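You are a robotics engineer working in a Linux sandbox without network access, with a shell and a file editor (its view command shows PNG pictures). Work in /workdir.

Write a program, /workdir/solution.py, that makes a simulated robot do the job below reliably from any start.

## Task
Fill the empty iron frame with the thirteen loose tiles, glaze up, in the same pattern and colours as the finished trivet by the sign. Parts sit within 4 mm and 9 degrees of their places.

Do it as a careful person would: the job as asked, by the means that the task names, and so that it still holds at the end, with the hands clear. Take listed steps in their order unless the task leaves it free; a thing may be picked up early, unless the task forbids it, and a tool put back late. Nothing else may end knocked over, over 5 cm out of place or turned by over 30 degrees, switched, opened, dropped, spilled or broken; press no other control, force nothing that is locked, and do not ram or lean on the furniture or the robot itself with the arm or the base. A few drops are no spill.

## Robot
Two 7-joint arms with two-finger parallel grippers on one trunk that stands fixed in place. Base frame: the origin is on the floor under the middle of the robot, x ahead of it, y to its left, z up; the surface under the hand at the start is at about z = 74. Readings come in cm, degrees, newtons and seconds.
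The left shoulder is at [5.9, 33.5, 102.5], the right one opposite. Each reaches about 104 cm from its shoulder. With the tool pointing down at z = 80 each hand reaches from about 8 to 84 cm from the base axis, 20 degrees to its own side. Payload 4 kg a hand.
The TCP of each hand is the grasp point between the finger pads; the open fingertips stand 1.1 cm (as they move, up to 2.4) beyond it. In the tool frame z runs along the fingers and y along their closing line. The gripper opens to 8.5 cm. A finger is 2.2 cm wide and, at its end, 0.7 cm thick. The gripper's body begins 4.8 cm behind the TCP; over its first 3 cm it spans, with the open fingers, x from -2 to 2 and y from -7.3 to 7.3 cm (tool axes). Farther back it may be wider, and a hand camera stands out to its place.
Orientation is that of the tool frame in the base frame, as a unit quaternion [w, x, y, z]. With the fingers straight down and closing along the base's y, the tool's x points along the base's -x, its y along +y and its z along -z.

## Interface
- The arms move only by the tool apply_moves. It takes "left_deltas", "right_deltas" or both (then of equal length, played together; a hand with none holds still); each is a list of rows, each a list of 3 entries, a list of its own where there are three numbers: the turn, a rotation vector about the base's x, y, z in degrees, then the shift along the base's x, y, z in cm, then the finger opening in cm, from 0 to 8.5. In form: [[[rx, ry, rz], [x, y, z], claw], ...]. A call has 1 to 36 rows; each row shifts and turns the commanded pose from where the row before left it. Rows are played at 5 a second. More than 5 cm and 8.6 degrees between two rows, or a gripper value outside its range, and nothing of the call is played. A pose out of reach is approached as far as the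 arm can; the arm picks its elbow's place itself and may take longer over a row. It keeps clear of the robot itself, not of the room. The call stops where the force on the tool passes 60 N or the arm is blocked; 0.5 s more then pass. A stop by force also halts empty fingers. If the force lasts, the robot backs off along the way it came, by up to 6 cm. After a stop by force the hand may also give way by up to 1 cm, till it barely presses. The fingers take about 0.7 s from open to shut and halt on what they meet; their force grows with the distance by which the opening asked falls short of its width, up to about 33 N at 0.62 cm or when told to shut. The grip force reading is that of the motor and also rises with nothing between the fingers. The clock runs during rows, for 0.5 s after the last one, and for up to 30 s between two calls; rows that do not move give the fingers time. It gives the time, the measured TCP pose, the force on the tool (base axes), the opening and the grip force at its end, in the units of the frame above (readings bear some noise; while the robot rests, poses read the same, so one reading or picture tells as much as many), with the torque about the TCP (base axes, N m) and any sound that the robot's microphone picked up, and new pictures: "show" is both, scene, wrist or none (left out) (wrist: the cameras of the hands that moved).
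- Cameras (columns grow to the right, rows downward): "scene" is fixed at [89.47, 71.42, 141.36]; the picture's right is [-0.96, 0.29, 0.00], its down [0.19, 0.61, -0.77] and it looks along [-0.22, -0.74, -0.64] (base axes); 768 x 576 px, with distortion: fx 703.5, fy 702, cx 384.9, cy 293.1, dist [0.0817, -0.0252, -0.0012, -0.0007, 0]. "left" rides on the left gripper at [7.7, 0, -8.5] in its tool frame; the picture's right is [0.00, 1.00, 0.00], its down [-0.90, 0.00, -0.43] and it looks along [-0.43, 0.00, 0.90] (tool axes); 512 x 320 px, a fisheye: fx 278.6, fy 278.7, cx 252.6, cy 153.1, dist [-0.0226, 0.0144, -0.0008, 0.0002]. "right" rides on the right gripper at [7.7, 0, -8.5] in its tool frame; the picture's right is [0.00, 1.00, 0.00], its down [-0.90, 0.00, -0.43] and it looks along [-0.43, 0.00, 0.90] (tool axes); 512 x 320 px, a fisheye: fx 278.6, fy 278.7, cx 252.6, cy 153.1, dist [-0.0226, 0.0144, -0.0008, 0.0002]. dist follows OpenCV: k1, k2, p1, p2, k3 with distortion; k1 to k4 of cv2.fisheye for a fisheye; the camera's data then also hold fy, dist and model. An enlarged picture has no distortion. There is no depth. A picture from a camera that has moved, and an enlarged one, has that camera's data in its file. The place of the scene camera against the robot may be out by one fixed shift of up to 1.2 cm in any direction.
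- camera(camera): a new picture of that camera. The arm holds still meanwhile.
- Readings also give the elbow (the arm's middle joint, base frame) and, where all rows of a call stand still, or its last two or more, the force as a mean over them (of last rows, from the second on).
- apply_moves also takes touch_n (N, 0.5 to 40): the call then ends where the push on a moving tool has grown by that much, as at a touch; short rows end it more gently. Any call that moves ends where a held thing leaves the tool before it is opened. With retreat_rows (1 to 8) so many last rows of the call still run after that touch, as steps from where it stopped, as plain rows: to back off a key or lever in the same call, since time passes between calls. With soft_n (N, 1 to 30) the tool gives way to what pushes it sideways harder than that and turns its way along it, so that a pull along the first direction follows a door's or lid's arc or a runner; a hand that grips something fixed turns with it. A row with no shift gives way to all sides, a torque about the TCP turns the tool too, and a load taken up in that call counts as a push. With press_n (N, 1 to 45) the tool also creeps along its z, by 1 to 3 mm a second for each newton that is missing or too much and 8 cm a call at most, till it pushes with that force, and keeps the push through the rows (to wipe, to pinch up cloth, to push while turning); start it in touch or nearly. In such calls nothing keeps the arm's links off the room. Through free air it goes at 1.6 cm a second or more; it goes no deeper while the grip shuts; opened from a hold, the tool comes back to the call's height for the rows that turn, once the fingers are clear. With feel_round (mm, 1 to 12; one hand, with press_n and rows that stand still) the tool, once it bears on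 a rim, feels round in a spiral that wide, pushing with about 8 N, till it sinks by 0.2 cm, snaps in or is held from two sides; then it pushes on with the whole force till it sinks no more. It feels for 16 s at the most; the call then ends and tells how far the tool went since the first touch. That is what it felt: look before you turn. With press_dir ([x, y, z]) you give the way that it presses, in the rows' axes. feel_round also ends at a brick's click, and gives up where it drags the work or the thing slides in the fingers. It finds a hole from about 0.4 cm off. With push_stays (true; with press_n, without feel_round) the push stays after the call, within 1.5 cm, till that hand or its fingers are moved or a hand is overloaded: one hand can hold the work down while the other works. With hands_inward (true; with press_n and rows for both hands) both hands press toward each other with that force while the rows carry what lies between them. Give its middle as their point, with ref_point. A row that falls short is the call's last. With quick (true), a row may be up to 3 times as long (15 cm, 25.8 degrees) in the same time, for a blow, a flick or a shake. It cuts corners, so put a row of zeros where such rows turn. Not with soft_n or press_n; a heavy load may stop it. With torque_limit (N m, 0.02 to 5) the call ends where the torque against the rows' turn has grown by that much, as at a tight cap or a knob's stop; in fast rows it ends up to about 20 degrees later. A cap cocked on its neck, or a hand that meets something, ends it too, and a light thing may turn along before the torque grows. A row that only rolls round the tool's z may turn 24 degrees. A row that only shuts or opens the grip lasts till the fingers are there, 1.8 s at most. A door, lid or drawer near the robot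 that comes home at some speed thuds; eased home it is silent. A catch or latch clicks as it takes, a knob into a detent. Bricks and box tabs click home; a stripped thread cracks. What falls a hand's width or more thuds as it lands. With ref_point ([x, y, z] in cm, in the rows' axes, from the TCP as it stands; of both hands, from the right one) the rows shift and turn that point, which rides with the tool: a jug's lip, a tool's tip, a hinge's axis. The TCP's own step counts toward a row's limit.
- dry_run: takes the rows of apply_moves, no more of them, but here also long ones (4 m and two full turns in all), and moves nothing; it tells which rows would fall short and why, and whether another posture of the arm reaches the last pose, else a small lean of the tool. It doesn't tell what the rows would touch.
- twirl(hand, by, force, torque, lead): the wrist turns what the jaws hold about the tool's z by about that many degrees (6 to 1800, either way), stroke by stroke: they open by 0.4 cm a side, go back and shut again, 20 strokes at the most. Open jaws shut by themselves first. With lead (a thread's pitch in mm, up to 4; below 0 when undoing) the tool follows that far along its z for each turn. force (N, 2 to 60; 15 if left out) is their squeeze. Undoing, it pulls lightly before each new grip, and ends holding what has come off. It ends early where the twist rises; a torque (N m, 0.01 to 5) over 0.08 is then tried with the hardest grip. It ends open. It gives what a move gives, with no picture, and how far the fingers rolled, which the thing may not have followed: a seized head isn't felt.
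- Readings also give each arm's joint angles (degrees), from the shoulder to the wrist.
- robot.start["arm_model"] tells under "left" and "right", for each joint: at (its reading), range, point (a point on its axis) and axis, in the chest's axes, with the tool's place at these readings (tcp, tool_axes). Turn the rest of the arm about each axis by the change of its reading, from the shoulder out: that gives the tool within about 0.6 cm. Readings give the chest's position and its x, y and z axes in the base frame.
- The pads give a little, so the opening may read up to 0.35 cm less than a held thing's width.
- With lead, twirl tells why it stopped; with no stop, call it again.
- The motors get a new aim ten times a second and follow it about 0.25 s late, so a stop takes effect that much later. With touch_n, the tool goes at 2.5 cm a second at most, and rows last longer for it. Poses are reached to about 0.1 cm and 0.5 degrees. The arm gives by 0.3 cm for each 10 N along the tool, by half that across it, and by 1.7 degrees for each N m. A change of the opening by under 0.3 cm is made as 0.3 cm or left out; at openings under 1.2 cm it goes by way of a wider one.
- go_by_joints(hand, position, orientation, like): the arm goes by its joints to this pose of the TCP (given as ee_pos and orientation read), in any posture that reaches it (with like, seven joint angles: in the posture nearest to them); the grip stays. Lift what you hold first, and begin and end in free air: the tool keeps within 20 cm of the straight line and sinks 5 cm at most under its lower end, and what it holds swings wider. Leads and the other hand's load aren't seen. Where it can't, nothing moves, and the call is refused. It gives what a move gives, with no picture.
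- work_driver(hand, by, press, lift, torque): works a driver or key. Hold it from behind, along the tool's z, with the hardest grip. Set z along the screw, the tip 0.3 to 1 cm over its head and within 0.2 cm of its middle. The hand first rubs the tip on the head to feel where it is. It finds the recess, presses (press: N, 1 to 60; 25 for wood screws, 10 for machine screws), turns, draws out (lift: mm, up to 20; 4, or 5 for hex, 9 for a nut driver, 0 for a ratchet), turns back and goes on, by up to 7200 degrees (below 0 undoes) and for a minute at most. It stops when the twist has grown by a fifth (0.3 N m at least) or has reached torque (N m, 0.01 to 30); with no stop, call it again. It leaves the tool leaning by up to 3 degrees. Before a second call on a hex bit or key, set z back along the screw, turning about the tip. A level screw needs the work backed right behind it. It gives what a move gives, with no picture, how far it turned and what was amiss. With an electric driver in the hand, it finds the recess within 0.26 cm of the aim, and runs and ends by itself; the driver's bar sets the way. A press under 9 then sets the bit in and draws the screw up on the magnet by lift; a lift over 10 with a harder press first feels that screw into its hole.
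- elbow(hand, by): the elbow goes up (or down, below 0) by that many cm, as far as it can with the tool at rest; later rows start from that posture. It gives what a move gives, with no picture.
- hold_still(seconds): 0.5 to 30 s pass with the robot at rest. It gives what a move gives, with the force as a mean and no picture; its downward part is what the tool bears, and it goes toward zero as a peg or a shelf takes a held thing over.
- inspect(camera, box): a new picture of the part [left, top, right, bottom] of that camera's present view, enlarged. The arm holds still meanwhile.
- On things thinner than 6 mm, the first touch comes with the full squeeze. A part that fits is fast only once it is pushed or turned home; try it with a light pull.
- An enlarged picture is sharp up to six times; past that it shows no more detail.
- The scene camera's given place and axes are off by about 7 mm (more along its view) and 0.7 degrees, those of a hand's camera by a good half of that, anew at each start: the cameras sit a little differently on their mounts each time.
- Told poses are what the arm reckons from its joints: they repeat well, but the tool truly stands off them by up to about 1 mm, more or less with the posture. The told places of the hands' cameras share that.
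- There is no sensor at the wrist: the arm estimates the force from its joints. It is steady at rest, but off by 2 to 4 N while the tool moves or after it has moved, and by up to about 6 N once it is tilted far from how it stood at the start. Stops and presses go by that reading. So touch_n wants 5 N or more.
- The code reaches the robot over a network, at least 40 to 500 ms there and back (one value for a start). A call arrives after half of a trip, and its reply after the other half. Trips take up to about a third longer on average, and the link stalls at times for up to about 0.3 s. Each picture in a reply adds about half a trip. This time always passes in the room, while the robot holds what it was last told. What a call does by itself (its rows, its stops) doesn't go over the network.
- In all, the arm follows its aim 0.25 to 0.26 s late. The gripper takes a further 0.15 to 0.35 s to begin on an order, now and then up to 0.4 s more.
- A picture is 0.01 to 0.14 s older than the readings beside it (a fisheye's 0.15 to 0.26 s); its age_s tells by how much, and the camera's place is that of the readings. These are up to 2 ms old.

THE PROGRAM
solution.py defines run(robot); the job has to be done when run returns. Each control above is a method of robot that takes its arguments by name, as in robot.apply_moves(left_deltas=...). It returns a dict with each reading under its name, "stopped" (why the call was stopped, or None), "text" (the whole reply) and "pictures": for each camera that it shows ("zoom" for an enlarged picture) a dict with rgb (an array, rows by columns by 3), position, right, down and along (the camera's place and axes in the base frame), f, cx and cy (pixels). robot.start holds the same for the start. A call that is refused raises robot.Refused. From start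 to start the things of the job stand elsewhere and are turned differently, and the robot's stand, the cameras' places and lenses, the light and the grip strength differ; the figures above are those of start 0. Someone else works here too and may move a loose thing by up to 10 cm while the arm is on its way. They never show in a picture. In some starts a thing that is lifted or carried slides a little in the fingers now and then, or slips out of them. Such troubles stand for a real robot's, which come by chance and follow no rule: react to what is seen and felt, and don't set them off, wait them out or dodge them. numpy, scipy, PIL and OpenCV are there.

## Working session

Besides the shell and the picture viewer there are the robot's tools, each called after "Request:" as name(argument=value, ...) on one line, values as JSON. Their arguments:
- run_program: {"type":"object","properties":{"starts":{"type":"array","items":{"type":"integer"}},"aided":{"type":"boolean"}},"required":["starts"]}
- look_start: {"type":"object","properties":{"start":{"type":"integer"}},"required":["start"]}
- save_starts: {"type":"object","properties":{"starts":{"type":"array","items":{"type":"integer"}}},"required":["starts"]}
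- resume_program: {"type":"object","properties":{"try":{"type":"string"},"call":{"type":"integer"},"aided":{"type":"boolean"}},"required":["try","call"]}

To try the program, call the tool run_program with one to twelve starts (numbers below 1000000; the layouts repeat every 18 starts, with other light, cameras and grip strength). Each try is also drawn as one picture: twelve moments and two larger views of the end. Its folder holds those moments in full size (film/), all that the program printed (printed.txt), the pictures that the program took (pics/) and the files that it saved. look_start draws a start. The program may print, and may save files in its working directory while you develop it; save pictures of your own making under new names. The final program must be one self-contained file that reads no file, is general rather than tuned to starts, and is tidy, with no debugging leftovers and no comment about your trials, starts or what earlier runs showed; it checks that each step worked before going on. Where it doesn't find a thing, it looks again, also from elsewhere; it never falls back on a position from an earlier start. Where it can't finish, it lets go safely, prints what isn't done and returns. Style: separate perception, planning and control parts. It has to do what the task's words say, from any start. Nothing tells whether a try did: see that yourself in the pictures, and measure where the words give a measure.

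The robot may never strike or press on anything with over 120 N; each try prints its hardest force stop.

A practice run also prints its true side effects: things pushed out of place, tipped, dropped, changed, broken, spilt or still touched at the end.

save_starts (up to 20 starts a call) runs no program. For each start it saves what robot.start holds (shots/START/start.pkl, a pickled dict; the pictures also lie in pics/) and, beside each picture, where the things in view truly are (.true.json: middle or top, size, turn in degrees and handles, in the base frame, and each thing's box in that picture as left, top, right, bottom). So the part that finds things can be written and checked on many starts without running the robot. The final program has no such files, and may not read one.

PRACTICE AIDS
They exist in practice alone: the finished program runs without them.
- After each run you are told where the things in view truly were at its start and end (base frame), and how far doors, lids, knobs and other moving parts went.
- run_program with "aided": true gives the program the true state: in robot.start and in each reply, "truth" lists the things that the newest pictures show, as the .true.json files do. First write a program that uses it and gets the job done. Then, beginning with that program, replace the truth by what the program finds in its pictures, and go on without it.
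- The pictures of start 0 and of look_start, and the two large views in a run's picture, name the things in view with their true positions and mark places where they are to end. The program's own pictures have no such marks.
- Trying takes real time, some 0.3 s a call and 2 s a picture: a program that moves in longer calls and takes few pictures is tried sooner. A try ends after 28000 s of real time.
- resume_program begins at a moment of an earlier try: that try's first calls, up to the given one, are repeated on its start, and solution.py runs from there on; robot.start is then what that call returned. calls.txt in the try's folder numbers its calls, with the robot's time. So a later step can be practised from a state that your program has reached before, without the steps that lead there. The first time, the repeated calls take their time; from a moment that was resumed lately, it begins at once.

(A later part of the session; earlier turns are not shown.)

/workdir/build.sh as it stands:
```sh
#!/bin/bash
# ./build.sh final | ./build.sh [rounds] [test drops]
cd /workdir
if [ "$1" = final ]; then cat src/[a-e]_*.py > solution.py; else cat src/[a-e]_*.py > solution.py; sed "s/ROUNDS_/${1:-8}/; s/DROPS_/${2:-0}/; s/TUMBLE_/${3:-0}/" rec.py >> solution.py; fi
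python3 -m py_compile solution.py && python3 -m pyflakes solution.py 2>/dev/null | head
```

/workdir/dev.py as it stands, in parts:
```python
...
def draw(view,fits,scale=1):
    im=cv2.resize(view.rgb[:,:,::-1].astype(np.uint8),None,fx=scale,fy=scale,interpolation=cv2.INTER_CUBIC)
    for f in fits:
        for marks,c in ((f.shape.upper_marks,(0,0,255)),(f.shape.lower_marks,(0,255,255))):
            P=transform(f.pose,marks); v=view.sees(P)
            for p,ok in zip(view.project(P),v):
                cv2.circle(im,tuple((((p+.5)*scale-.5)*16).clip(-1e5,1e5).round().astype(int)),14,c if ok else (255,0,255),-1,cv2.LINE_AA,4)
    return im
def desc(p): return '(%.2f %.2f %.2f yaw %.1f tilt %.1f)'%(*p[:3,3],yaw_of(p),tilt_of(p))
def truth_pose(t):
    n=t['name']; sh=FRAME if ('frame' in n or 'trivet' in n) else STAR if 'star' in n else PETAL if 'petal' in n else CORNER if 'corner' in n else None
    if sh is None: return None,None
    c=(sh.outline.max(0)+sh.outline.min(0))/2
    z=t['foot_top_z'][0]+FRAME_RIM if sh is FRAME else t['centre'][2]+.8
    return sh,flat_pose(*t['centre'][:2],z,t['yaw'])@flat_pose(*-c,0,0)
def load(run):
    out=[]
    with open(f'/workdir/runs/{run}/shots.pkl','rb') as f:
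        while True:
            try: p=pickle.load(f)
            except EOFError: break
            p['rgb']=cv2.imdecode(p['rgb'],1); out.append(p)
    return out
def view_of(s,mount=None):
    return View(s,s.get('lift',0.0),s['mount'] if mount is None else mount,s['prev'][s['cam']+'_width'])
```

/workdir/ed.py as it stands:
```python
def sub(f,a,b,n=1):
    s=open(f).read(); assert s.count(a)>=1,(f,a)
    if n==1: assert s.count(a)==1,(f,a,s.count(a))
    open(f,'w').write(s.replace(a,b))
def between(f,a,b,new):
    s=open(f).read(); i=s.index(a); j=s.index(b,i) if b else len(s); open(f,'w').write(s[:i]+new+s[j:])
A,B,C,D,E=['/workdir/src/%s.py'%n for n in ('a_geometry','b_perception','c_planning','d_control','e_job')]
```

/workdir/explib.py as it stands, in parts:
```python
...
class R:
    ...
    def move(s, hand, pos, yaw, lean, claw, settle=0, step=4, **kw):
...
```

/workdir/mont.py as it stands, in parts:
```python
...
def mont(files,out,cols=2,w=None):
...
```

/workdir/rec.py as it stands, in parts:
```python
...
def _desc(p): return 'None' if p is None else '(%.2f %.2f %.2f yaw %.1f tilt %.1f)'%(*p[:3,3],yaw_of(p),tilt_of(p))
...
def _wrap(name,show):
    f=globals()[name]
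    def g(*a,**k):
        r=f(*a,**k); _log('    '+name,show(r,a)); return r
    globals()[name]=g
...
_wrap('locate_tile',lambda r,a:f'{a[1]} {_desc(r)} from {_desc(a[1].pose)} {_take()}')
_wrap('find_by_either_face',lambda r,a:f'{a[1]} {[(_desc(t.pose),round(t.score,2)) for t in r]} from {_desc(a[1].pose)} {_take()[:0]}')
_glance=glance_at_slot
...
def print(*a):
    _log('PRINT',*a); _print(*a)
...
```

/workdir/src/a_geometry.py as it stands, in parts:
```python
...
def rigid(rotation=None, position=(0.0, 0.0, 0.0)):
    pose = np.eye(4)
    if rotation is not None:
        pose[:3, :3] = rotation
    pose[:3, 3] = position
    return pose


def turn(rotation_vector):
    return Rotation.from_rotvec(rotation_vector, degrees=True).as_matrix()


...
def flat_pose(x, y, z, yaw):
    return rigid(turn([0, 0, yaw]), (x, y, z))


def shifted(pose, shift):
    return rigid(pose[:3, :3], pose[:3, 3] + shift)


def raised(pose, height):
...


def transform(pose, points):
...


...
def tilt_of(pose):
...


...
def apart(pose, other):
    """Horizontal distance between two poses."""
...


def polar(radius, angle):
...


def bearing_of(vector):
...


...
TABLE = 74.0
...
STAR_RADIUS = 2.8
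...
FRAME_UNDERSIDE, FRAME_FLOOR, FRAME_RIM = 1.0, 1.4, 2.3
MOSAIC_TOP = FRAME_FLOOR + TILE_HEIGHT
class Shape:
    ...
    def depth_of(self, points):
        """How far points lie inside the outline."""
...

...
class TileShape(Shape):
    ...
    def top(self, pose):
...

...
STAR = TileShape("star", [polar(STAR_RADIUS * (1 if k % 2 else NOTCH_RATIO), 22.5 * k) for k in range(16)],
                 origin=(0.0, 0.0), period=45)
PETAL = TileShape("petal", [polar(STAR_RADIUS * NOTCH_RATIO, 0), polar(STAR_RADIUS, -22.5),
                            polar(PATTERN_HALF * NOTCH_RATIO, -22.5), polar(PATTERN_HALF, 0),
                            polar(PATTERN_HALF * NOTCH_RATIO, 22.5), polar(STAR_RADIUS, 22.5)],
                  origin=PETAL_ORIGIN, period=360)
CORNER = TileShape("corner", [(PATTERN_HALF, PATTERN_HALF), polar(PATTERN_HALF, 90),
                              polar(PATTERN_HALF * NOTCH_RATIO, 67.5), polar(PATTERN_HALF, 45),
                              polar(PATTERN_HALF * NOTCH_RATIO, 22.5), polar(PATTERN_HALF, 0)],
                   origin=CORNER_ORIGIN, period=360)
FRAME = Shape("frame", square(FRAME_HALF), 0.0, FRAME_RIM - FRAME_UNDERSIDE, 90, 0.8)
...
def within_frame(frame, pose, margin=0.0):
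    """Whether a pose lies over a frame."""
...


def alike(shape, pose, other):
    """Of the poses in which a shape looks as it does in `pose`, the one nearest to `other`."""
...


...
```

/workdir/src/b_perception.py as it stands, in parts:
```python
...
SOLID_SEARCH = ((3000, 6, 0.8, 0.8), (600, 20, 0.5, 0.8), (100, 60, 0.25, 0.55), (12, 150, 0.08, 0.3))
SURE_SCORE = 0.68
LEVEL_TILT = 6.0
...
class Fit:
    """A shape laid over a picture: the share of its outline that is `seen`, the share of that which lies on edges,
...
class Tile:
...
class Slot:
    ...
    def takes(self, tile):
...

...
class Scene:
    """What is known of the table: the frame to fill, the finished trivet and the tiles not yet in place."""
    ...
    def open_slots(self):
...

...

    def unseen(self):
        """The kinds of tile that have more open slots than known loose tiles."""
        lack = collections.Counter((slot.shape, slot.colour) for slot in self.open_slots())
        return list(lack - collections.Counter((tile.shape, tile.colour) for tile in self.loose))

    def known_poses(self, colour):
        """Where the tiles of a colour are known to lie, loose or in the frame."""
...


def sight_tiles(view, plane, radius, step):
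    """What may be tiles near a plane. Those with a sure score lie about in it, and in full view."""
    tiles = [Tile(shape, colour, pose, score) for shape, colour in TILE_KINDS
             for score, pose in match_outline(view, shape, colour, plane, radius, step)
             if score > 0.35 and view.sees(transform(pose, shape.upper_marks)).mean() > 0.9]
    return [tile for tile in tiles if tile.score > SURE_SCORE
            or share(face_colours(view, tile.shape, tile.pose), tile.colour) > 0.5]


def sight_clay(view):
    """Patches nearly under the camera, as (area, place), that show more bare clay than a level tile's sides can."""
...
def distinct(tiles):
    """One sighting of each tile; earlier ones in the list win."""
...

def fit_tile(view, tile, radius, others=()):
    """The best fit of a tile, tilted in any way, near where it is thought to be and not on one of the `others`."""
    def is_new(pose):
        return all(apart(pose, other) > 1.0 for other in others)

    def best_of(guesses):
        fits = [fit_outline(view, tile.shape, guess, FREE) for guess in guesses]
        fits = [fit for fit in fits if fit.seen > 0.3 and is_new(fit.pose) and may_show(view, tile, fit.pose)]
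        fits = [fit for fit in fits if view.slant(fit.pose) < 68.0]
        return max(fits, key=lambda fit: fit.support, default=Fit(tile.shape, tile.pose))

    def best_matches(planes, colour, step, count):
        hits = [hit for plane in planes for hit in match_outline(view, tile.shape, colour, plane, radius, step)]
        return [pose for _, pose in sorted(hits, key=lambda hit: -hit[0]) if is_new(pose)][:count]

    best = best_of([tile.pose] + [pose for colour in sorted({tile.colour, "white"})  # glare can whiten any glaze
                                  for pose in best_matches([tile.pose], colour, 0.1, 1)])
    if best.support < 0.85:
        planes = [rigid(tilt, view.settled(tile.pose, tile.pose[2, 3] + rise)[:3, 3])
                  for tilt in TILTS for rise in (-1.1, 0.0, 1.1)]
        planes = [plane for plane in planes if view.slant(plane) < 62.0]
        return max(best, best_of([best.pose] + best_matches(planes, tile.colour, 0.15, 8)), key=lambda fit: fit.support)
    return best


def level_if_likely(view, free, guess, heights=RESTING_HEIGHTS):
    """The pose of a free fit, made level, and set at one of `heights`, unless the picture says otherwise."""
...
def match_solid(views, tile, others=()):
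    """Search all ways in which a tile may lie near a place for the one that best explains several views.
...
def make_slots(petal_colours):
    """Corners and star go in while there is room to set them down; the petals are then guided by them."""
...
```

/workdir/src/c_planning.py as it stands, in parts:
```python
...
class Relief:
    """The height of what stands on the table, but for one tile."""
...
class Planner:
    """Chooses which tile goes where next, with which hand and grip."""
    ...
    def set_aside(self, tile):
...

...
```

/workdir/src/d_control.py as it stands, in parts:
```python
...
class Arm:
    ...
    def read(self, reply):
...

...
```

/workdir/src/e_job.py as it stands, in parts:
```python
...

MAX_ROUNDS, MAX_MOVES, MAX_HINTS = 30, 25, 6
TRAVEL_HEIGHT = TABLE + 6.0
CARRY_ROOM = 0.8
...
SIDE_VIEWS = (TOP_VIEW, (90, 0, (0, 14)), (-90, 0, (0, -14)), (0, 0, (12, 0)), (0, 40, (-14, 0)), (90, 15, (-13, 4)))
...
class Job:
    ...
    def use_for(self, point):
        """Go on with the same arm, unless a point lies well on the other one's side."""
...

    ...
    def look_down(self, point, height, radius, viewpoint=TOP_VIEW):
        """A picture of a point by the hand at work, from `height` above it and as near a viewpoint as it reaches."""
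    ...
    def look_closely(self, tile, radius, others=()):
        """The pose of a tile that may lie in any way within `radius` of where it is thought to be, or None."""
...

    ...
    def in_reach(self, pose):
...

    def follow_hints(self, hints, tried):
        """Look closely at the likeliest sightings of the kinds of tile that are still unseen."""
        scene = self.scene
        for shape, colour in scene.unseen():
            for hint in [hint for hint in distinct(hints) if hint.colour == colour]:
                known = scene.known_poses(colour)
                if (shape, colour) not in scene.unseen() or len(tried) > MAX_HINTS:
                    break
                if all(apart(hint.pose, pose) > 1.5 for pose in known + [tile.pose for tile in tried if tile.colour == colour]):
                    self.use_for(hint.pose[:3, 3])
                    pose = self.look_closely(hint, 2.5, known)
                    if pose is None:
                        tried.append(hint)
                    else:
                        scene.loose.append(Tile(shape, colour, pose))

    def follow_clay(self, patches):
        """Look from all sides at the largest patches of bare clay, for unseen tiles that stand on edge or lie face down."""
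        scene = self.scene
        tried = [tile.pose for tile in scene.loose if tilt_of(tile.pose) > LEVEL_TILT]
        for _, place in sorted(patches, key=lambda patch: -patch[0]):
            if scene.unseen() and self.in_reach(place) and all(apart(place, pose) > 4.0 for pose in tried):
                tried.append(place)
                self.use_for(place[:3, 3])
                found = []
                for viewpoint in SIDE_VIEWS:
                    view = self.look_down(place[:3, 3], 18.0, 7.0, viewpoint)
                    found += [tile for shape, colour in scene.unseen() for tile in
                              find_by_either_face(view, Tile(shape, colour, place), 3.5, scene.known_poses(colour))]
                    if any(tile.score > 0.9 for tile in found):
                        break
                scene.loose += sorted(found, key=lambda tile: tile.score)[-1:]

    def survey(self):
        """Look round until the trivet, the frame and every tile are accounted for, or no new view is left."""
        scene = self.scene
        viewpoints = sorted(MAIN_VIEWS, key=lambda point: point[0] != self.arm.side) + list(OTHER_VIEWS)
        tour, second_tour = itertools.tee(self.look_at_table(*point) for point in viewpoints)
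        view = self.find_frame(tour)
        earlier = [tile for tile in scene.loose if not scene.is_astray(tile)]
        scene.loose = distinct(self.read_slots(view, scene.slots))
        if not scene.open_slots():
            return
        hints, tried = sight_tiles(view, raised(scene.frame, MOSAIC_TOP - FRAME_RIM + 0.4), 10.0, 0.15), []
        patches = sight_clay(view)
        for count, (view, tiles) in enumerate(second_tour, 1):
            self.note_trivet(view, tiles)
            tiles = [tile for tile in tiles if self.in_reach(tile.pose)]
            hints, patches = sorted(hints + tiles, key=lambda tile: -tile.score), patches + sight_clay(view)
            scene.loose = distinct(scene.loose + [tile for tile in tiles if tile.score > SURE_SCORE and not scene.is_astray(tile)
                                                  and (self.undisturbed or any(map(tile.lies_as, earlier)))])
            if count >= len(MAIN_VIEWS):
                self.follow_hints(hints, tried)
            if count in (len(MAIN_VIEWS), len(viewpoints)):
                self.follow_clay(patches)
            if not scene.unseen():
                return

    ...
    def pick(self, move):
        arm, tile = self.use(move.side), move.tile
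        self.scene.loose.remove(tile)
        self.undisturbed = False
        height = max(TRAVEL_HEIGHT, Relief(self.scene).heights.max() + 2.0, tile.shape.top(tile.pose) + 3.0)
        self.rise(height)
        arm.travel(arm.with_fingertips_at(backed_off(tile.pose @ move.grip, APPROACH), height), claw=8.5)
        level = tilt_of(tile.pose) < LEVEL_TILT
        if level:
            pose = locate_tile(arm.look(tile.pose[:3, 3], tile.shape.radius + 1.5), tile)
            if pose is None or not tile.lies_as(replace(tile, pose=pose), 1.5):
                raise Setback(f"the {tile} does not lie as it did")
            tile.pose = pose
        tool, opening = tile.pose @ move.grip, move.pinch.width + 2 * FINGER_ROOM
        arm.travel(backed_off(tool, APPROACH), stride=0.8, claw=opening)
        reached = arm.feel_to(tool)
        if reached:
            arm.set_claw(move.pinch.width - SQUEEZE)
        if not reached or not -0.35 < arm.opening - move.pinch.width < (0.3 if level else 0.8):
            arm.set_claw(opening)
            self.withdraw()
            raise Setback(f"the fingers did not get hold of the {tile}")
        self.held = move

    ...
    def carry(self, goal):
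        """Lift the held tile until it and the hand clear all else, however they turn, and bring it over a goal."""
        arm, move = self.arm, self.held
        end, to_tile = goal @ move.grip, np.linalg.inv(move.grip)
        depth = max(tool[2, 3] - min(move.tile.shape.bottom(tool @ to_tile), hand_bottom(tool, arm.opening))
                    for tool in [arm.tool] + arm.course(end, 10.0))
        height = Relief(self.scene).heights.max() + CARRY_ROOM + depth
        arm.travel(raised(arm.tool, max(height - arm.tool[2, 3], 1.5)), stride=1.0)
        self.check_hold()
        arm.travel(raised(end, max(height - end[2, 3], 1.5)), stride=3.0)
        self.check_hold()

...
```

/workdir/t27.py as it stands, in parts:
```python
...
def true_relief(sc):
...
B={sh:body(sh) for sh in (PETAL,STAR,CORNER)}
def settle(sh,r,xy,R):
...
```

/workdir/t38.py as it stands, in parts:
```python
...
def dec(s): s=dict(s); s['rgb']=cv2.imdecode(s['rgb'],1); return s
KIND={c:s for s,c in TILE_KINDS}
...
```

```bash
cd /workdir && cat > t45.py <<'EOF'
from t38 import *
G=pickle.load(open('tmp/groups.pkl','rb'))
def others(g,colour):
    nm={'white':'corner','yellow':'star'}.get(colour,colour); out=[]
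    for s in g['shots']:
        for t in s['truth']:
            if 'tile' in t['name'] and t['name'].startswith(nm) and t['tilt']<4:
                p=truth_pose(t)[1]
                if all(apart(p,q)>1 for q in out): out.append(p)
    return out
for i in [int(a) for a in sys.argv[1:]]:
    g=G[i]; t=g['truth']; colour={'corner':'white','star':'yellow'}.get(t['name'].split()[0],t['name'].split()[0]) if t else 'blue'
    views=[view_of(dec(s)) for s in g['shots'][:6]]; sh=KIND[colour]; t0=time.time()
    r,s=match_solid(views,Tile(sh,colour,rigid(None,g['place'])),others(g,colour)); pose=r.pose
    c=transform(pose,np.append((sh.outline.max(0)+sh.outline.min(0))/2,-.8))
    txt=' | %s t%.0f y%.0f s%.1f r%.2f'%((c-t['centre'] if t else c).round(1),tilt_of(pose),bearing_of(pose[:,0]),s,r.score); dt=time.time()-t0
    for c2 in ('white','yellow','green'):
        if c2!=colour and len(views)>3: r2,s2=match_solid(views,Tile(KIND[c2],c2,rigid(None,g['place'])),others(g,c2)); txt+=' | %s s%.1f r%.2f t%.0f'%(c2,s2,r2.score,tilt_of(r2.pose))
    print(i,colour,len(views),t and (t['tilt'],t['yaw']),txt,'%.0fs'%dt,flush=True)
EOF
(OMP_NUM_THREADS=1 python3 t45.py $(seq 0 2 25) > tmp/o1.txt &  OMP_NUM_THREADS=1 python3 t45.py $(seq 1 2 25) > tmp/o2.txt; wait); cat tmp/o1.txt tmp/o2.txt | sort -n
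```

```text
0 green 2 (90, 58.0)  | [-0. -0. -0.] t86 y57 s7.9 r0.89 2s
1 white 3 (157, -7.0)  | [-0.   0.2 -0.1] t160 y-7 s19.3 r0.97 4s
2 white 3 (158, -9.0)  | [ 0.1  0.2 -0.1] t161 y-10 s19.8 r0.99 3s
3 white 3 (90, 172.0)  | [-0.   0.2 -0. ] t90 y74 s9.5 r0.91 3s
4 green 2 (77, -3.0)  | [-0.1 -0.1  0. ] t74 y-3 s8.9 r0.87 2s
5 blue 2 (90, 33.0)  | [-0.1  0.1  0. ] t83 y11 s7.3 r0.86 1s
6 green 1 (90, 31.0)  | [ 0.4  0.  -2.9] t97 y30 s7.6 r0.95 1s
7 green 4 (90, 29.0)  | [0.  0.1 0.1] t87 y28 s7.7 r0.86 | white s2.5 r0.16 t122 | yellow s1.6 r0.15 t114 3s
8 blue 2 (90, 2.0)  | [0.2 0.1 0. ] t86 y-0 s8.5 r0.94 1s
9 white 6 (180, 4.0)  | [-0.2  0.1  0.2] t178 y5 s19.6 r0.93 | yellow s9.0 r0.51 t180 | green s9.1 r0.77 t180 5s
10 blue 6 None  | [63.1 17.5 75.7] t124 y12 s3.8 r0.42 | white s5.5 r0.36 t119 | yellow s2.2 r0.18 t123 | green s3.8 r0.42 t124 4s
11 white 6 (90, -98.0)  | [-0.2 -0.1 -0.1] t90 y-98 s10.3 r0.80 | yellow s3.7 r0.35 t107 | green s4.3 r0.53 t103 6s
12 blue 5 (180, 22.0)  | [0.1 0.1 0. ] t180 y23 s10.8 r0.92 | white s1.1 r0.07 t120 | yellow s5.7 r0.33 t180 | green s10.8 r0.92 t180 3s
13 blue 2 (90, -4.0)  | [-0.1  0.1  0.1] t85 y-1 s7.5 r0.90 2s
14 white 5 (77, 37.0)  | [0.  0.1 0.1] t76 y37 s7.7 r0.75 | yellow s0.6 r0.06 t110 | green s2.1 r0.25 t105 5s
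15 white 4 (77, -32.0)  | [-0.   0.2 -0. ] t77 y-36 s7.4 r0.84 | yellow s2.1 r0.22 t99 | green s3.5 r0.50 t89 5s
16 yellow 6 (153, -7.0)  | [ 0.   0.2 -0. ] t159 y-146 s15.4 r0.94 | white s12.0 r0.58 t156 | green s11.8 r0.99 t175 5s
17 green 6 (180, 7.0)  | [ 0.1 -0.1  0. ] t179 y8 s11.2 r0.95 | white s2.6 r0.16 t123 | yellow s6.5 r0.37 t180 4s
18 blue 6 (90, 82.0)  | [ 0.2 -0.   0.1] t92 y82 s8.4 r0.92 | white s8.1 r0.39 t169 | yellow s6.5 r0.39 t146 | green s7.8 r0.65 t163 4s
19 blue 6 (77, 110.0)  | [ 0.1 -0.   0.1] t77 y108 s7.5 r0.87 | white s6.5 r0.31 t170 | yellow s5.7 r0.35 t156 | green s6.5 r0.55 t165 4s
20 blue 6 (180, -60.0)  | [0.2 0.1 0. ] t179 y-59 s10.9 r0.93 | white s2.3 r0.14 t123 | yellow s6.6 r0.38 t180 | green s10.9 r0.93 t179 4s
21 blue 4 (90, -60.0)  | [0.2 0.2 0. ] t85 y-56 s7.2 r0.88 | white s-0.9 r-0.11 t62 | yellow s-0.2 r-0.02 t109 | green s2.9 r0.29 t124 3s
22 white 6 (180, -103.0)  | [0.  0.2 0.5] t173 y-101 s18.2 r0.90 | yellow s8.4 r0.48 t180 | green s9.1 r0.77 t180 7s
23 yellow 6 (180, -162.0)  | [0.1 0.1 0. ] t180 y110 s16.1 r0.93 | white s9.2 r0.53 t139 | green s11.7 r0.99 t177 6s
24 yellow 6 (180, -158.0)  | [0.1 0.2 0. ] t179 y113 s16.1 r0.93 | white s9.4 r0.53 t142 | green s11.7 r0.99 t175 5s
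25 yellow 2 (180, 144.0)  | [ 0.2  0.3 -0.2] t159 y-123 s17.0 r0.93 3s
```

```bash
cd /workdir && cat > t46.py <<'EOF'
from t38 import *
cases=pickle.load(open('tmp/close.pkl','rb'))
import collections
C=collections.Counter(); ims=[]
for i,c in enumerate(cases):
    if not c['hint']: continue
    t=c['truth']; g=c['guess']; sh=KIND[c['colour']]
    kind='far'
    if t:
        tp=truth_pose(t)[1]; d=apart(tp,flat_pose(*g[:4]))
        ov=np.mean(sh.depth_of(transform(np.linalg.inv(tp)@flat_pose(*g[:4]),sh.face))>0)
        kind='far' if d>5 else ('stray' if t['tilt']>5 else 'flat ov%.0f'%(min(int(ov*5),3)))
    C[c['colour'],kind,c['res'] is not None]+=1
    if kind=='far' and c['res'] is None and C[c['colour'],kind,False]%6==1 and len(ims)<24:
        v=view_of(dec(c['shot'])); ims.append(cv2.resize(draw(v,[Fit(sh,flat_pose(*g[:4]))],1),(220,220)))
for k in sorted(C): print(k,C[k])
mont(ims,'tmp/m.png',6)
EOF
python3 t46.py
```

```text
('blue', 'flat ov0', True) 1
('blue', 'flat ov3', True) 6
('blue', 'stray', False) 4
('green', 'far', False) 6
('green', 'flat ov1', True) 1
('green', 'flat ov2', False) 4
('green', 'flat ov3', False) 1
('green', 'flat ov3', True) 6
('green', 'stray', False) 1
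('green', 'stray', True) 1
('white', 'far', False) 28
('white', 'flat ov0', False) 17
('white', 'flat ov1', False) 58
('white', 'flat ov1', True) 3
('white', 'flat ov2', False) 87
('white', 'flat ov2', True) 2
('white', 'flat ov3', False) 16
('white', 'flat ov3', True) 16
('white', 'stray', False) 32
('white', 'stray', True) 11
('yellow', 'flat ov3', True) 3
('yellow', 'stray', True) 1
```

View /workdir/tmp/m.png

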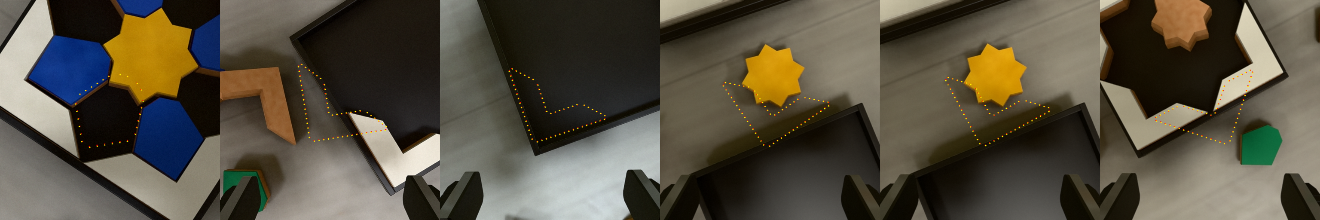

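```bash
cd /workdir && cat > tmp/e2.py <<'EOF'
from ed import *
between(E,'    def follow_hints(','    def survey(','''    def follow_hints(self, hints, tried):
        """Look closely at the likeliest sightings of the kinds of tile that are still unseen."""
        scene = self.scene
        for shape, colour in scene.unseen():
            for hint in distinct(likeliest([hint for hint in hints if hint.colour == colour], scene.known_poses(colour))):
                known = scene.known_poses(colour)
                if (shape, colour) not in scene.unseen() or len(tried[colour]) >= MAX_HINTS:
                    break
                if all(apart(hint.pose, pose) > 1.5 for pose in known + tried[colour]):
                    self.use_for(hint.pose[:3, 3])
                    pose = self.look_closely(hint, 2.5, known)
                    if pose is None:
                        tried[colour].append(hint.pose)
                    else:
                        scene.loose.append(Tile(shape, colour, pose))

    def follow_clay(self, patches):
        """Look from all sides at the largest patches of bare clay, for unseen tiles that stand on edge or lie face down."""
        scene = self.scene
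        tried = [tile.pose for tile in scene.loose if tilt_of(tile.pose) > LEVEL_TILT]
        for _, place in sorted(patches, key=lambda patch: -patch[0]):
            if scene.unseen() and self.in_reach(place) and all(apart(place, pose) > 4.0 for pose in tried):
                tried.append(place)
                self.use_for(place[:3, 3])
                views = [self.look_down(place[:3, 3], 18.0, 7.0, viewpoint) for viewpoint in SIDE_VIEWS]
                tile, _ = max((match_solid(views, Tile(shape, colour, place), scene.known_poses(colour))
                               for shape, colour in scene.unseen()), key=lambda match: match[0].score * match[1])
                if tile.score > SURE_SCORE and tilt_of(tile.pose) > 2 * LEVEL_TILT:
                    scene.loose.append(tile)
                    tried.append(tile.pose)

''')
sub(E,'''        hints, tried = sight_tiles(view, raised(scene.frame, MOSAIC_TOP - FRAME_RIM + 0.4), 10.0, 0.15), []
        patches = sight_clay(view)
''','''        hints = sight_tiles(view, raised(scene.frame, MOSAIC_TOP - FRAME_RIM + 0.4), 10.0, 0.15)
        patches, tried = sight_clay(view), collections.defaultdict(list)
''')
sub(E,'hints, patches = sorted(hints + tiles, key=lambda tile: -tile.score), patches + sight_clay(view)','hints, patches = hints + tiles, patches + sight_clay(view)')
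sub(E,'MAX_ROUNDS, MAX_MOVES, MAX_HINTS = 30, 25, 6','MAX_ROUNDS, MAX_MOVES, MAX_HINTS = 30, 25, 4')
sub(B,'''def fit_tile(view''','''def likeliest(sightings, known):
    """Sightings, best first, that tiles of their kind at `known` poses don't explain."""
    def worth(tile):
        face = transform(tile.pose, tile.shape.face)
        covered = sum(np.mean(tile.shape.depth_of(transform(np.linalg.inv(pose), face)) > 0) for pose in known)
        return tile.score - 0.3 * covered

    return sorted((tile for tile in sightings if worth(tile) > FAINT_SCORE), key=worth, reverse=True)


def fit_tile(view''')
sub(B,'SURE_SCORE = 0.68','FAINT_SCORE, SURE_SCORE = 0.35, 0.68')
sub(B,'if score > 0.35 and view','if score > FAINT_SCORE and view')
sub(E,'''        height = Relief(self.scene).heights.max() + CARRY_ROOM + depth
''','''        height = self.skyline() + CARRY_ROOM + depth
''')
sub(E,'''height = max(TRAVEL_HEIGHT, Relief(self.scene).heights.max() + 2.0, tile.shape.top(tile.pose) + 3.0)''','''height = max(TRAVEL_HEIGHT, self.skyline() + 2.0)''')
sub(E,'''        self.scene.loose.remove(tile)
        self.undisturbed = False
        height = max(TRAVEL_HEIGHT, self.skyline() + 2.0)
''','''        height = max(TRAVEL_HEIGHT, self.scene.skyline() + 2.0, tile.shape.top(tile.pose) + 3.0)
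        self.scene.loose.remove(tile)
        self.undisturbed = False
''')
sub(E,'height = self.skyline() + CARRY_ROOM + depth','height = self.scene.skyline(move.tile) + CARRY_ROOM + depth')
sub(B,'''    def unseen(self):
        """The kinds of tile that have more open slots than known loose tiles."""
        lack = collections.Counter((slot.shape, slot.colour) for slot in self.open_slots())
        return list(lack - collections.Counter((tile.shape, tile.colour) for tile in self.loose))
''','''    def unseen(self, *held):
        """The kinds of tile that have more open slots than known tiles."""
        lack = collections.Counter((slot.shape, slot.colour) for slot in self.open_slots())
        return list(lack - collections.Counter((tile.shape, tile.colour) for tile in [*self.loose, *held]))

    def skyline(self, *held):
        """The height of the highest thing on the table. An unseen tile might stand on edge in the frame."""
        return max([TABLE + MOSAIC_TOP] + [tile.shape.top(tile.pose) for tile in self.loose]
                   + [TABLE + FRAME_FLOOR + 1.5 * shape.radius for shape, _ in self.unseen(*held)])
''')
s=open('rec.py').read()
i=s.index("_wrap('find_by_either_face'"); j=s.index('\n',i)
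s=s[:i]+"_wrap('match_solid',lambda r,a:f'{a[1]} {_desc(r[0].pose)} ratio {r[0].score:.2f} area {r[1]:.1f} from {_desc(a[1].pose)}')"+s[j:]
open('rec.py','w').write(s)
EOF
PYTHONPATH=. python3 tmp/e2.py && ./build.sh 14 3 0 && cat > t47.py <<'EOF'
from t38 import *
cases=pickle.load(open('tmp/close.pkl','rb'))
print([ (s.name,round(s.radius,2),np.ptp(s.outline,axis=0)) for s in (STAR,PETAL,CORNER)])
par=int(sys.argv[1])
for i,c in enumerate(cases):
    if i%2!=par: continue
    t=c['truth']
    if c['res'] is None and not (t and t['tilt']>5 and t['tilt']<65): continue
    v=view_of(dec(c['shot'])); g=c['guess']; sh=KIND[c['colour']]; tile=Tile(sh,c['colour'],flat_pose(*g[:4]))
    oth=[]
    if c['hint']:
        nm={'white':'corner','yellow':'star'}.get(c['colour'],c['colour'])
        for x in c['shot']['truth']:
            if 'tile' in x['name'] and x['name'].startswith(nm) and x['tilt']<4:
                p=truth_pose(x)[1]
                if c['res'] is None or c['res'][4]>6 or apart(p,flat_pose(*c['res'][:4]))>1: oth.append(p)
    t0=time.time(); f=fit_tile(v,tile,2.5 if c['hint'] else 1.2,oth)
    pose=alike(sh,level_if_likely(v,f,tile.pose),tile.pose) if f.support>.7 else None
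    print(i,c['colour'],c['hint'],'old',c['res'] and c['res'][4],c['sup'],'new',pose is not None and '%.1f'%tilt_of(pose),'%.2f/%.2f'%(f.support,f.seen),'truth',t and t['tilt'],flush=True)
EOF
(OMP_NUM_THREADS=1 python3 t47.py 0 > tmp/o1.txt &  OMP_NUM_THREADS=1 python3 t47.py 1 > tmp/o2.txt; wait); head -1 tmp/o1.txt; cat tmp/o1.txt tmp/o2.txt | grep -v star | sort -n | awk '!($5=="0.0" && $8=="0.0" && $6+0<=$9+0.03)'
```

```text
[('star', np.float64(2.72), array([5.02, 5.02])), ('petal', np.float64(2.47), array([4.71, 3.96])), ('corner', np.float64(5.12), array([6.8, 6.8]))]
0 white True old 38.5 1.0 new 38.6 1.00/1.00 truth 38
92 white False old 11.9 1.0 new 11.9 1.00/1.00 truth 10
98 green True old 51.6 0.96 new 51.6 0.96/1.00 truth 51
103 white True old 26.0 0.97 new 26.0 0.95/1.00 truth 26
104 white False old None 0.52 new False 0.52/1.00 truth 11
107 white True old 12.3 1.0 new 12.3 1.00/1.00 truth 11
120 green False old 44.3 1.0 new 44.3 1.00/1.00 truth 44
122 white True old 11.3 1.0 new 11.3 1.00/1.00 truth 11
128 white True old 48.8 1.0 new 48.8 1.00/1.00 truth 48
160 white True old 56.4 1.0 new False 0.57/1.00 truth 0
212 white False old None 0.48 new False 0.52/1.00 truth 53
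214 white True old 49.7 0.81 new 49.7 0.81/1.00 truth 53
219 white True old 58.1 0.78 new False 0.40/1.00 truth 0
222 white True old 56.7 0.76 new False 0.57/1.00 truth 0
233 white True old 58.1 0.78 new False 0.50/1.00 truth 0
241 white True old 61.8 0.78 new False 0.45/1.00 truth 0
251 white False old None 0.57 new False 0.55/1.00 truth 9
256 white True old 13.0 1.0 new 13.0 1.00/1.00 truth 9
267 white False old 10.3 1.0 new 10.3 1.00/1.00 truth 10
268 yellow True old 47.2 1.0 new 47.2 1.00/1.00 truth 47
270 white True old 42.3 1.0 new 42.3 1.00/1.00 truth 42
275 white True old 59.8 0.79 new False 0.48/1.00 truth 0
280 white True old 55.6 0.81 new False 0.33/1.00 truth 0
284 white True old 18.3 0.79 new 0.0 0.72/1.00 truth 0
287 white True old 35.3 0.76 new False 0.62/1.00 truth 0
293 white True old 18.3 0.78 new 0.0 0.71/1.00 truth 0
305 white True old 39.9 1.0 new 39.9 1.00/1.00 truth 40
335 white True old 10.3 1.0 new 10.3 1.00/1.00 truth 10
346 green False old 0.0 0.86 new 0.0 0.82/1.00 truth 0
358 white True old 42.9 1.0 new 42.9 1.00/1.00 truth 43
361 white True old None 0.55 new False 0.50/1.00 truth 43
362 white True old None 0.57 new False 0.47/1.00 truth 43
363 white True old None 1.0 new 42.6 1.00/1.00 truth 43
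```

```bash
cd /workdir && cat > tmp/e3.py <<'EOF'
from ed import *
sub(B,'''        return max([TABLE + MOSAIC_TOP] + [tile.shape.top(tile.pose) for tile in self.loose]
                   + [TABLE + FRAME_FLOOR + 1.5 * shape.radius for shape, _ in self.unseen(*held)])
''','''        least = TABLE + MOSAIC_TOP + (2 * STAR_RADIUS if self.unseen(*held) else 0.0)
        return max([least] + [tile.shape.top(tile.pose) for tile in self.loose])
''')
sub(B,"An unseen tile might stand on edge in the frame.","An unseen tile might stand on edge on the mosaic.")
EOF
PYTHONPATH=. python3 tmp/e3.py; cat t27.py; cat t4.py
```

```text
from dev import *
import sys
from scipy.optimize import minimize
reaches={s:Reach(s,np.array([5.9,y,102.5])) for s,y in(('left',33.5),('right',-33.5))}
def true_relief(sc):
    r=Relief.__new__(Relief); r.heights=np.full(r.SIZE,TABLE,np.float32)
    r.add(transform(sc.frame,at_height(square(FRAME_HALF),0)),76.3); r.add(transform(sc.frame,at_height(square(FRAME_HALF-.5),0)),75.4)
    for s in sc.slots:
        if s.filled: r.add(transform(sc.frame@s.place,at_height(s.shape.outline,0)),77.0)
    for t in sc.loose: r.add(transform(t.pose,at_height(t.shape.outline,0)),75.6)
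    return r
def body(sh):
    ed=lambda o:np.vstack([a+(b-a)*t for a,b in zip(o,np.roll(o,-1,0)) for t in np.arange(0,1,.2/np.linalg.norm(b-a))])
    P=[at_height(ed(inset(sh.outline,i)),z) for i,z in ((0,0),(0,-.4),(0,-.8),(.13,-1.2),(.27,-1.6))]+[at_height(sh.grid(.25,.3),z) for z in (0,-1.6)]
    com=np.append(sh.grid(.25,0).mean(0),-.78); return np.vstack(P)-com,com
B={sh:body(sh) for sh in (PETAL,STAR,CORNER)}
def settle(sh,r,xy,R):
    P,com=B[sh]
    def z(R):
        Q=P@R.T+[*xy,0]; return (r.under(Q)-Q[:,2]).max()
    cur=z(R)
    for step in (4,2,1,.5):
        for _ in range(40):
            c=[turn([*polar(step,a),0])@R for a in range(0,360,20)]; zs=[z(x) for x in c]
            if min(zs)>=cur-1e-4: break
            cur=min(zs); R=c[int(np.argmin(zs))]
    return rigid(R,[*xy,cur])@rigid(None,-com)
def case(seed):
    rng=np.random.default_rng(seed); st=rng.integers(18)
    T=json.load(open(f'shots/{st}/pics/000_scene.true.json'))['things']
    sc=Scene(slots=make_slots(['green','blue']*4))
    for t in T:
        sh,p=truth_pose(t)
        if sh is FRAME: sc.frame=p
        elif sh: sc.loose.append(Tile(sh,{CORNER:'white',STAR:'yellow'}.get(sh,t['name'].split()[0]),p))
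    sc.trivet=flat_pose(95,12,76.3,0)
    order=sorted(sc.slots,key=lambda s:s.rank+rng.random()*.5); n=rng.integers(13)
    for s in order[:n+1]:
        t=rng.permutation([t for t in sc.loose if s.takes(t)])[0]; sc.loose.remove(t); s.filled=s is not order[n]
    goal=sc.frame@order[n].place; way=t.pose[:2,3]-goal[:2,3]; way/=np.linalg.norm(way)
    far=next(d for d in np.arange(0,30,.2) if not within_frame(sc.frame,shifted(goal,[*(d*way),0]),2.5))
    off=way*far*rng.random()
    R=turn([0,0,yaw_of(goal)+rng.normal()*3*np.linalg.norm(off)])
    if seed%5==0: R=turn([*polar(85,rng.random()*360),0])@R
    com=transform(goal,B[t.shape][1])
    t.pose=settle(t.shape,true_relief(sc),com[:2]+off,R); sc.loose.append(t)
    return sc,t,order[n],n
if __name__=='__main__':
    tot=collections.Counter()
    for seed in range(int(sys.argv[1]),int(sys.argv[2])):
        sc,t,slot,n=case(seed); P=Planner(sc,reaches); t0=time.time()
        if slot.holds(sc.frame,t.pose) or not sc.is_astray(t) or tilt_of(t.pose)>120: tot['skip']+=1; continue
        m=P.set_aside(t); tot[bool(m)]+=1
        rel=np.linalg.inv(sc.frame)@t.pose
        txt='%d n=%d %s rel %s top %.1f miss %s'%(seed,n,t,desc(rel),t.shape.top(t.pose),slot.misfit(sc.frame,t.pose).round(1))
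        if not m: print('NONE',txt,'%.1fs'%(time.time()-t0))
        elif len(sys.argv)>3:
            tool=t.pose@m.grip; print(txt,m.side,'w %.1f cost %.1f tooltilt %.0f spot %s'%(m.pinch.width,m.cost,180-tilt_of(tool),desc(m.spot)),'%.1fs'%(time.time()-t0))
    print(tot)
from dev import *
import sys
reaches={s:Reach(s,np.array([5.9,y,102.5])) for s,y in(('left',33.5),('right',-33.5))}
for st in range(18):
    T=json.load(open(f'shots/{st}/pics/000_scene.true.json'))['things']
    sc=Scene(slots=make_slots(['green','blue']*4))
    for t in T:
        sh,p=truth_pose(t)
        if sh is FRAME: sc.frame=p
        elif sh: sc.loose.append(Tile(sh,{CORNER:'white',STAR:'yellow'}.get(sh,t['name'].split()[0]),p))
    sc.trivet=flat_pose(130,0,76.3,0)
    P=Planner(sc,reaches); side='left'; out=[]; t0=time.time(); n=len(sc.loose)
    for k in range(25):
        m=P.next_move(side)
        if m is None: break
        side=m.side; lean=np.degrees(np.arccos(-m.grip[2,2]))
        out.append('%s%s%.0f%s%s'%(m.tile.colour[0],side[0].upper(),lean,'' if m.slot else '>','*'*int(m.pinch.cost)))
        if m.slot: m.slot.filled=True; sc.loose.remove(m.tile)
        else: m.tile.pose=m.spot
    print(st,n,len(sc.open_slots()),' '.join(out),'%.1fs'%(time.time()-t0))
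```

```bash
cd /workdir && cat > t48.py <<'EOF'
from t27 import *
import t27
def case2(seed,tilt):
    rng=np.random.default_rng(seed); st=rng.integers(18)
    T=json.load(open(f'shots/{st}/pics/000_scene.true.json'))['things']
    sc=Scene(slots=make_slots(['green','blue']*4))
    for t in T:
        sh,p=truth_pose(t)
        if sh is FRAME: sc.frame=p
        elif sh: sc.loose.append(Tile(sh,{CORNER:'white',STAR:'yellow'}.get(sh,t['name'].split()[0]),p))
    sc.trivet=flat_pose(95,12,76.3,0)
    order=sorted(sc.slots,key=lambda s:s.rank+rng.random()*.5); n=rng.integers(13)
    for s in order[:n+1]:
        t=rng.permutation([t for t in sc.loose if s.takes(t)])[0]; sc.loose.remove(t); s.filled=s is not order[n]
    goal=sc.frame@order[n].place; way=t.pose[:2,3]-goal[:2,3]; way/=np.linalg.norm(way)
    far=next(d for d in np.arange(0,30,.2) if not within_frame(sc.frame,shifted(goal,[*(d*way),0]),6))
    off=way*far*rng.random()
    R=turn([*polar(tilt,rng.random()*360),0])@turn([0,0,rng.random()*360])
    com=transform(goal,B[t.shape][1])
    t.pose=settle(t.shape,true_relief(sc),com[:2]+off,R); sc.loose.append(t)
    return sc,t,order[n],n
if __name__=='__main__':
    tot=collections.Counter()
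    for seed in range(int(sys.argv[1]),int(sys.argv[2])):
        sc,t,slot,n=case2(seed,float(sys.argv[3])); P=Planner(sc,reaches); t0=time.time()
        if tilt_of(t.pose)<60: tot['skip']+=1; continue
        m=P.set_aside(t); tot[t.shape.name,within_frame(sc.frame,t.pose,-1),bool(m)]+=1
        rel=np.linalg.inv(sc.frame)@t.pose
        txt='%d n=%d %s rel %s top %.1f'%(seed,n,t,desc(rel),t.shape.top(t.pose))
        if not m: print('NONE',txt,'%.1fs'%(time.time()-t0))
        elif len(sys.argv)>4:
            tool=t.pose@m.grip; print(txt,m.side,'w %.1f cost %.1f tooltilt %.0f spot %s'%(m.pinch.width,m.cost,180-tilt_of(tool),desc(m.spot)),'%.1fs'%(time.time()-t0))
    print(sorted(tot.items()))
EOF
OMP_NUM_THREADS=1 python3 t48.py 0 60 178 v
```

```text
0 n=8 blue petal rel (-4.75 2.99 0.58 yaw -160.6 tilt 150.2) top 79.3 left w 3.8 cost 8.3 tooltilt 32 spot (70.00 18.00 76.75 yaw -43.6 tilt 72.6) 0.7s
NONE 1 n=6 blue petal rel (10.98 -2.02 -2.30 yaw 86.7 tilt 180.0) top 75.6 0.6s
NONE 2 n=3 white corner rel (-7.90 2.79 -0.03 yaw 62.6 tilt 153.7) top 79.2 0.3s
3 n=1 white corner rel (10.18 8.48 -1.34 yaw 122.6 tilt 153.6) top 78.5 left w 1.9 cost 6.0 tooltilt 40 spot (46.00 -4.00 76.63 yaw -58.1 tilt 63.6) 0.4s
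NONE 4 n=12 green petal rel (4.62 -4.06 0.71 yaw -88.5 tilt 179.8) top 78.6 0.5s
5 n=10 green petal rel (-3.59 -9.25 -0.18 yaw 102.3 tilt 174.0) top 77.9 left w 4.0 cost 9.8 tooltilt 60 spot (50.00 8.00 76.77 yaw -135.0 tilt 76.0) 0.5s
NONE 6 n=6 blue petal rel (9.69 -1.17 -2.29 yaw -23.9 tilt 179.9) top 75.6 0.7s
NONE 7 n=8 blue petal rel (-6.98 5.09 0.69 yaw 75.2 tilt 167.6) top 78.9 0.7s
NONE 8 n=4 yellow star rel (3.84 7.55 0.01 yaw 135.9 tilt 121.7) top 79.3 11.0s
NONE 9 n=11 green petal rel (-1.60 -11.99 -2.29 yaw -27.3 tilt 179.9) top 75.6 0.9s
NONE 10 n=12 green petal rel (1.45 1.24 0.70 yaw 124.4 tilt 179.9) top 78.6 0.6s
NONE 11 n=1 white corner rel (-4.71 -5.59 0.71 yaw 50.4 tilt 179.8) top 78.6 0.3s
NONE 12 n=3 white corner rel (-6.03 12.99 -2.29 yaw -80.8 tilt 179.8) top 75.6 0.2s
NONE 13 n=11 green petal rel (1.09 -10.02 -2.30 yaw -80.5 tilt 179.9) top 75.6 0.8s
14 n=10 green petal rel (5.69 -7.20 0.47 yaw 154.7 tilt 132.6) top 79.1 right w 3.8 cost 6.6 tooltilt 18 spot (54.00 2.00 76.26 yaw 81.4 tilt 64.3) 1.4s
NONE 15 n=9 green petal rel (-0.90 -13.20 -2.29 yaw 56.7 tilt 179.7) top 75.6 0.7s
NONE 16 n=7 blue petal rel (-6.21 1.67 0.70 yaw 118.8 tilt 179.7) top 78.6 0.6s
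NONE 17 n=10 green petal rel (12.20 -7.37 -2.29 yaw 59.0 tilt 179.8) top 75.6 0.8s
NONE 18 n=5 blue petal rel (-9.77 2.24 -2.29 yaw -89.8 tilt 179.8) top 75.6 0.6s
NONE 19 n=5 blue petal rel (12.28 -10.00 -2.30 yaw -56.0 tilt 179.9) top 75.6 0.5s
NONE 20 n=3 white corner rel (-4.94 -4.83 -0.15 yaw -67.2 tilt 171.1) top 78.1 0.2s
NONE 21 n=10 green petal rel (4.37 0.06 0.70 yaw 89.9 tilt 179.9) top 78.6 0.4s
22 n=4 yellow star rel (5.04 4.44 0.70 yaw -66.2 tilt 179.9) top 78.6 right w 5.4 cost 9.5 tooltilt 50 spot (52.00 2.00 77.41 yaw 165.1 tilt 80.0) 0.6s
23 n=9 green petal rel (-7.05 2.49 0.63 yaw 179.8 tilt 159.0) top 79.3 left w 4.7 cost 12.8 tooltilt 62 spot (70.00 18.00 77.38 yaw 1.4 tilt 69.1) 1.1s
24 n=4 yellow star rel (4.54 3.68 0.70 yaw 35.8 tilt 179.9) top 78.6 right w 5.4 cost 8.2 tooltilt 50 spot (52.00 -2.00 77.61 yaw -93.2 tilt 79.9) 0.5s
NONE 25 n=2 white corner rel (-6.95 7.08 0.03 yaw -22.2 tilt 151.6) top 79.2 0.2s
NONE 26 n=6 blue petal rel (-12.71 -3.70 -2.30 yaw -117.9 tilt 179.9) top 75.6 0.3s
NONE 27 n=9 green petal rel (3.88 0.35 0.71 yaw -176.8 tilt 179.9) top 78.6 0.4s
NONE 28 n=11 green petal rel (10.10 -5.76 -2.29 yaw -11.9 tilt 179.8) top 75.6 0.7s
NONE 29 n=0 white corner rel (-10.80 1.97 -2.29 yaw 22.2 tilt 179.7) top 75.6 0.2s
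NONE 30 n=3 white corner rel (9.13 -6.78 -0.16 yaw -118.5 tilt 174.2) top 78.1 0.2s
NONE 31 n=11 green petal rel (9.45 -10.26 -2.29 yaw 177.6 tilt 179.8) top 75.6 0.5s
NONE 32 n=2 white corner rel (1.98 5.75 -0.22 yaw -33.4 tilt 171.0) top 78.5 0.2s
33 n=5 blue petal rel (-7.03 -2.13 0.63 yaw -174.5 tilt 130.7) top 79.8 left w 3.8 cost 7.8 tooltilt 41 spot (68.00 18.00 76.51 yaw 121.0 tilt 64.2) 2.8s
34 n=0 white corner rel (-13.07 2.65 -1.71 yaw -157.7 tilt 164.2) top 77.4 left w 1.9 cost 7.0 tooltilt 40 spot (50.00 18.00 76.50 yaw 55.6 tilt 74.2) 0.3s
35 n=4 yellow star rel (5.03 7.29 0.37 yaw 93.8 tilt 134.3) top 79.6 left w 5.4 cost 5.6 tooltilt 21 spot (52.00 0.00 77.84 yaw -163.5 tilt 77.4) 2.1s
NONE 36 n=2 white corner rel (8.63 -2.10 -0.94 yaw -171.6 tilt 140.7) top 79.5 0.5s
NONE 37 n=9 green petal rel (-10.60 -13.62 -2.30 yaw -80.6 tilt 179.9) top 75.6 0.6s
NONE 38 n=6 blue petal rel (5.68 6.21 0.71 yaw 136.1 tilt 179.8) top 78.6 0.6s
NONE 39 n=6 blue petal rel (12.02 -6.87 -2.30 yaw 0.6 tilt 180.0) top 75.6 0.5s
NONE 40 n=9 green petal rel (5.42 0.29 0.71 yaw -29.4 tilt 179.8) top 78.6 0.5s
NONE 41 n=12 green petal rel (12.49 2.83 -2.29 yaw -19.1 tilt 179.8) top 75.6 0.7s
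NONE 42 n=10 green petal rel (9.81 -4.24 -2.29 yaw 42.7 tilt 179.8) top 75.6 0.5s
NONE 43 n=8 blue petal rel (-8.74 -5.80 -1.09 yaw 100.7 tilt 132.4) top 77.8 3.7s
NONE 44 n=1 white corner rel (12.76 7.12 -2.29 yaw -1.4 tilt 179.8) top 75.6 0.2s
NONE 45 n=7 blue petal rel (-1.08 2.18 0.70 yaw -144.8 tilt 171.8) top 78.9 0.5s
NONE 46 n=11 green petal rel (-8.72 -0.52 -0.04 yaw -85.6 tilt 177.9) top 77.9 0.5s
NONE 47 n=9 green petal rel (8.90 -0.27 -1.17 yaw -67.8 tilt 136.7) top 77.7 3.5s
48 n=5 blue petal rel (1.94 -5.59 0.70 yaw -52.4 tilt 179.9) top 78.6 left w 3.7 cost 7.9 tooltilt 40 spot (54.00 2.00 76.32 yaw 124.3 tilt 79.9) 0.5s
NONE 49 n=4 yellow star rel (1.94 1.60 -0.89 yaw -80.1 tilt 179.8) top 77.0 0.3s
NONE 50 n=10 green petal rel (0.78 -4.15 0.71 yaw -9.4 tilt 179.8) top 78.6 0.5s
NONE 51 n=12 green petal rel (-4.84 0.87 0.70 yaw 3.5 tilt 173.1) top 78.8 0.4s
NONE 52 n=8 blue petal rel (11.40 -5.15 -2.29 yaw -152.1 tilt 179.8) top 75.6 0.7s
NONE 53 n=0 white corner rel (-7.75 -5.51 -0.12 yaw -35.8 tilt 145.1) top 78.9 0.5s
NONE 54 n=2 white corner rel (13.22 0.91 -2.29 yaw 155.1 tilt 179.8) top 75.6 0.2s
NONE 55 n=10 green petal rel (-0.40 4.26 0.71 yaw 96.3 tilt 175.2) top 78.8 0.4s
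NONE 56 n=9 green petal rel (-4.23 -5.45 0.70 yaw 125.3 tilt 180.0) top 78.6 0.7s
NONE 57 n=8 blue petal rel (13.21 -11.76 -2.29 yaw -148.8 tilt 179.8) top 75.6 0.5s
NONE 58 n=4 yellow star rel (12.02 7.46 -2.30 yaw -16.7 tilt 179.9) top 75.6 0.2s
NONE 59 n=7 blue petal rel (-12.50 -2.63 -0.70 yaw 140.8 tilt 179.9) top 77.2 0.6s
[(('corner', np.False_, False), 9), (('corner', np.False_, True), 2), (('corner', np.True_, False), 3), (('petal', np.False_, False), 22), (('petal', np.False_, True), 4), (('petal', np.True_, False), 12), (('petal', np.True_, True), 2), (('star', np.False_, False), 2), (('star', np.False_, True), 1), (('star', np.True_, False), 1), (('star', np.True_, True), 2)]
```

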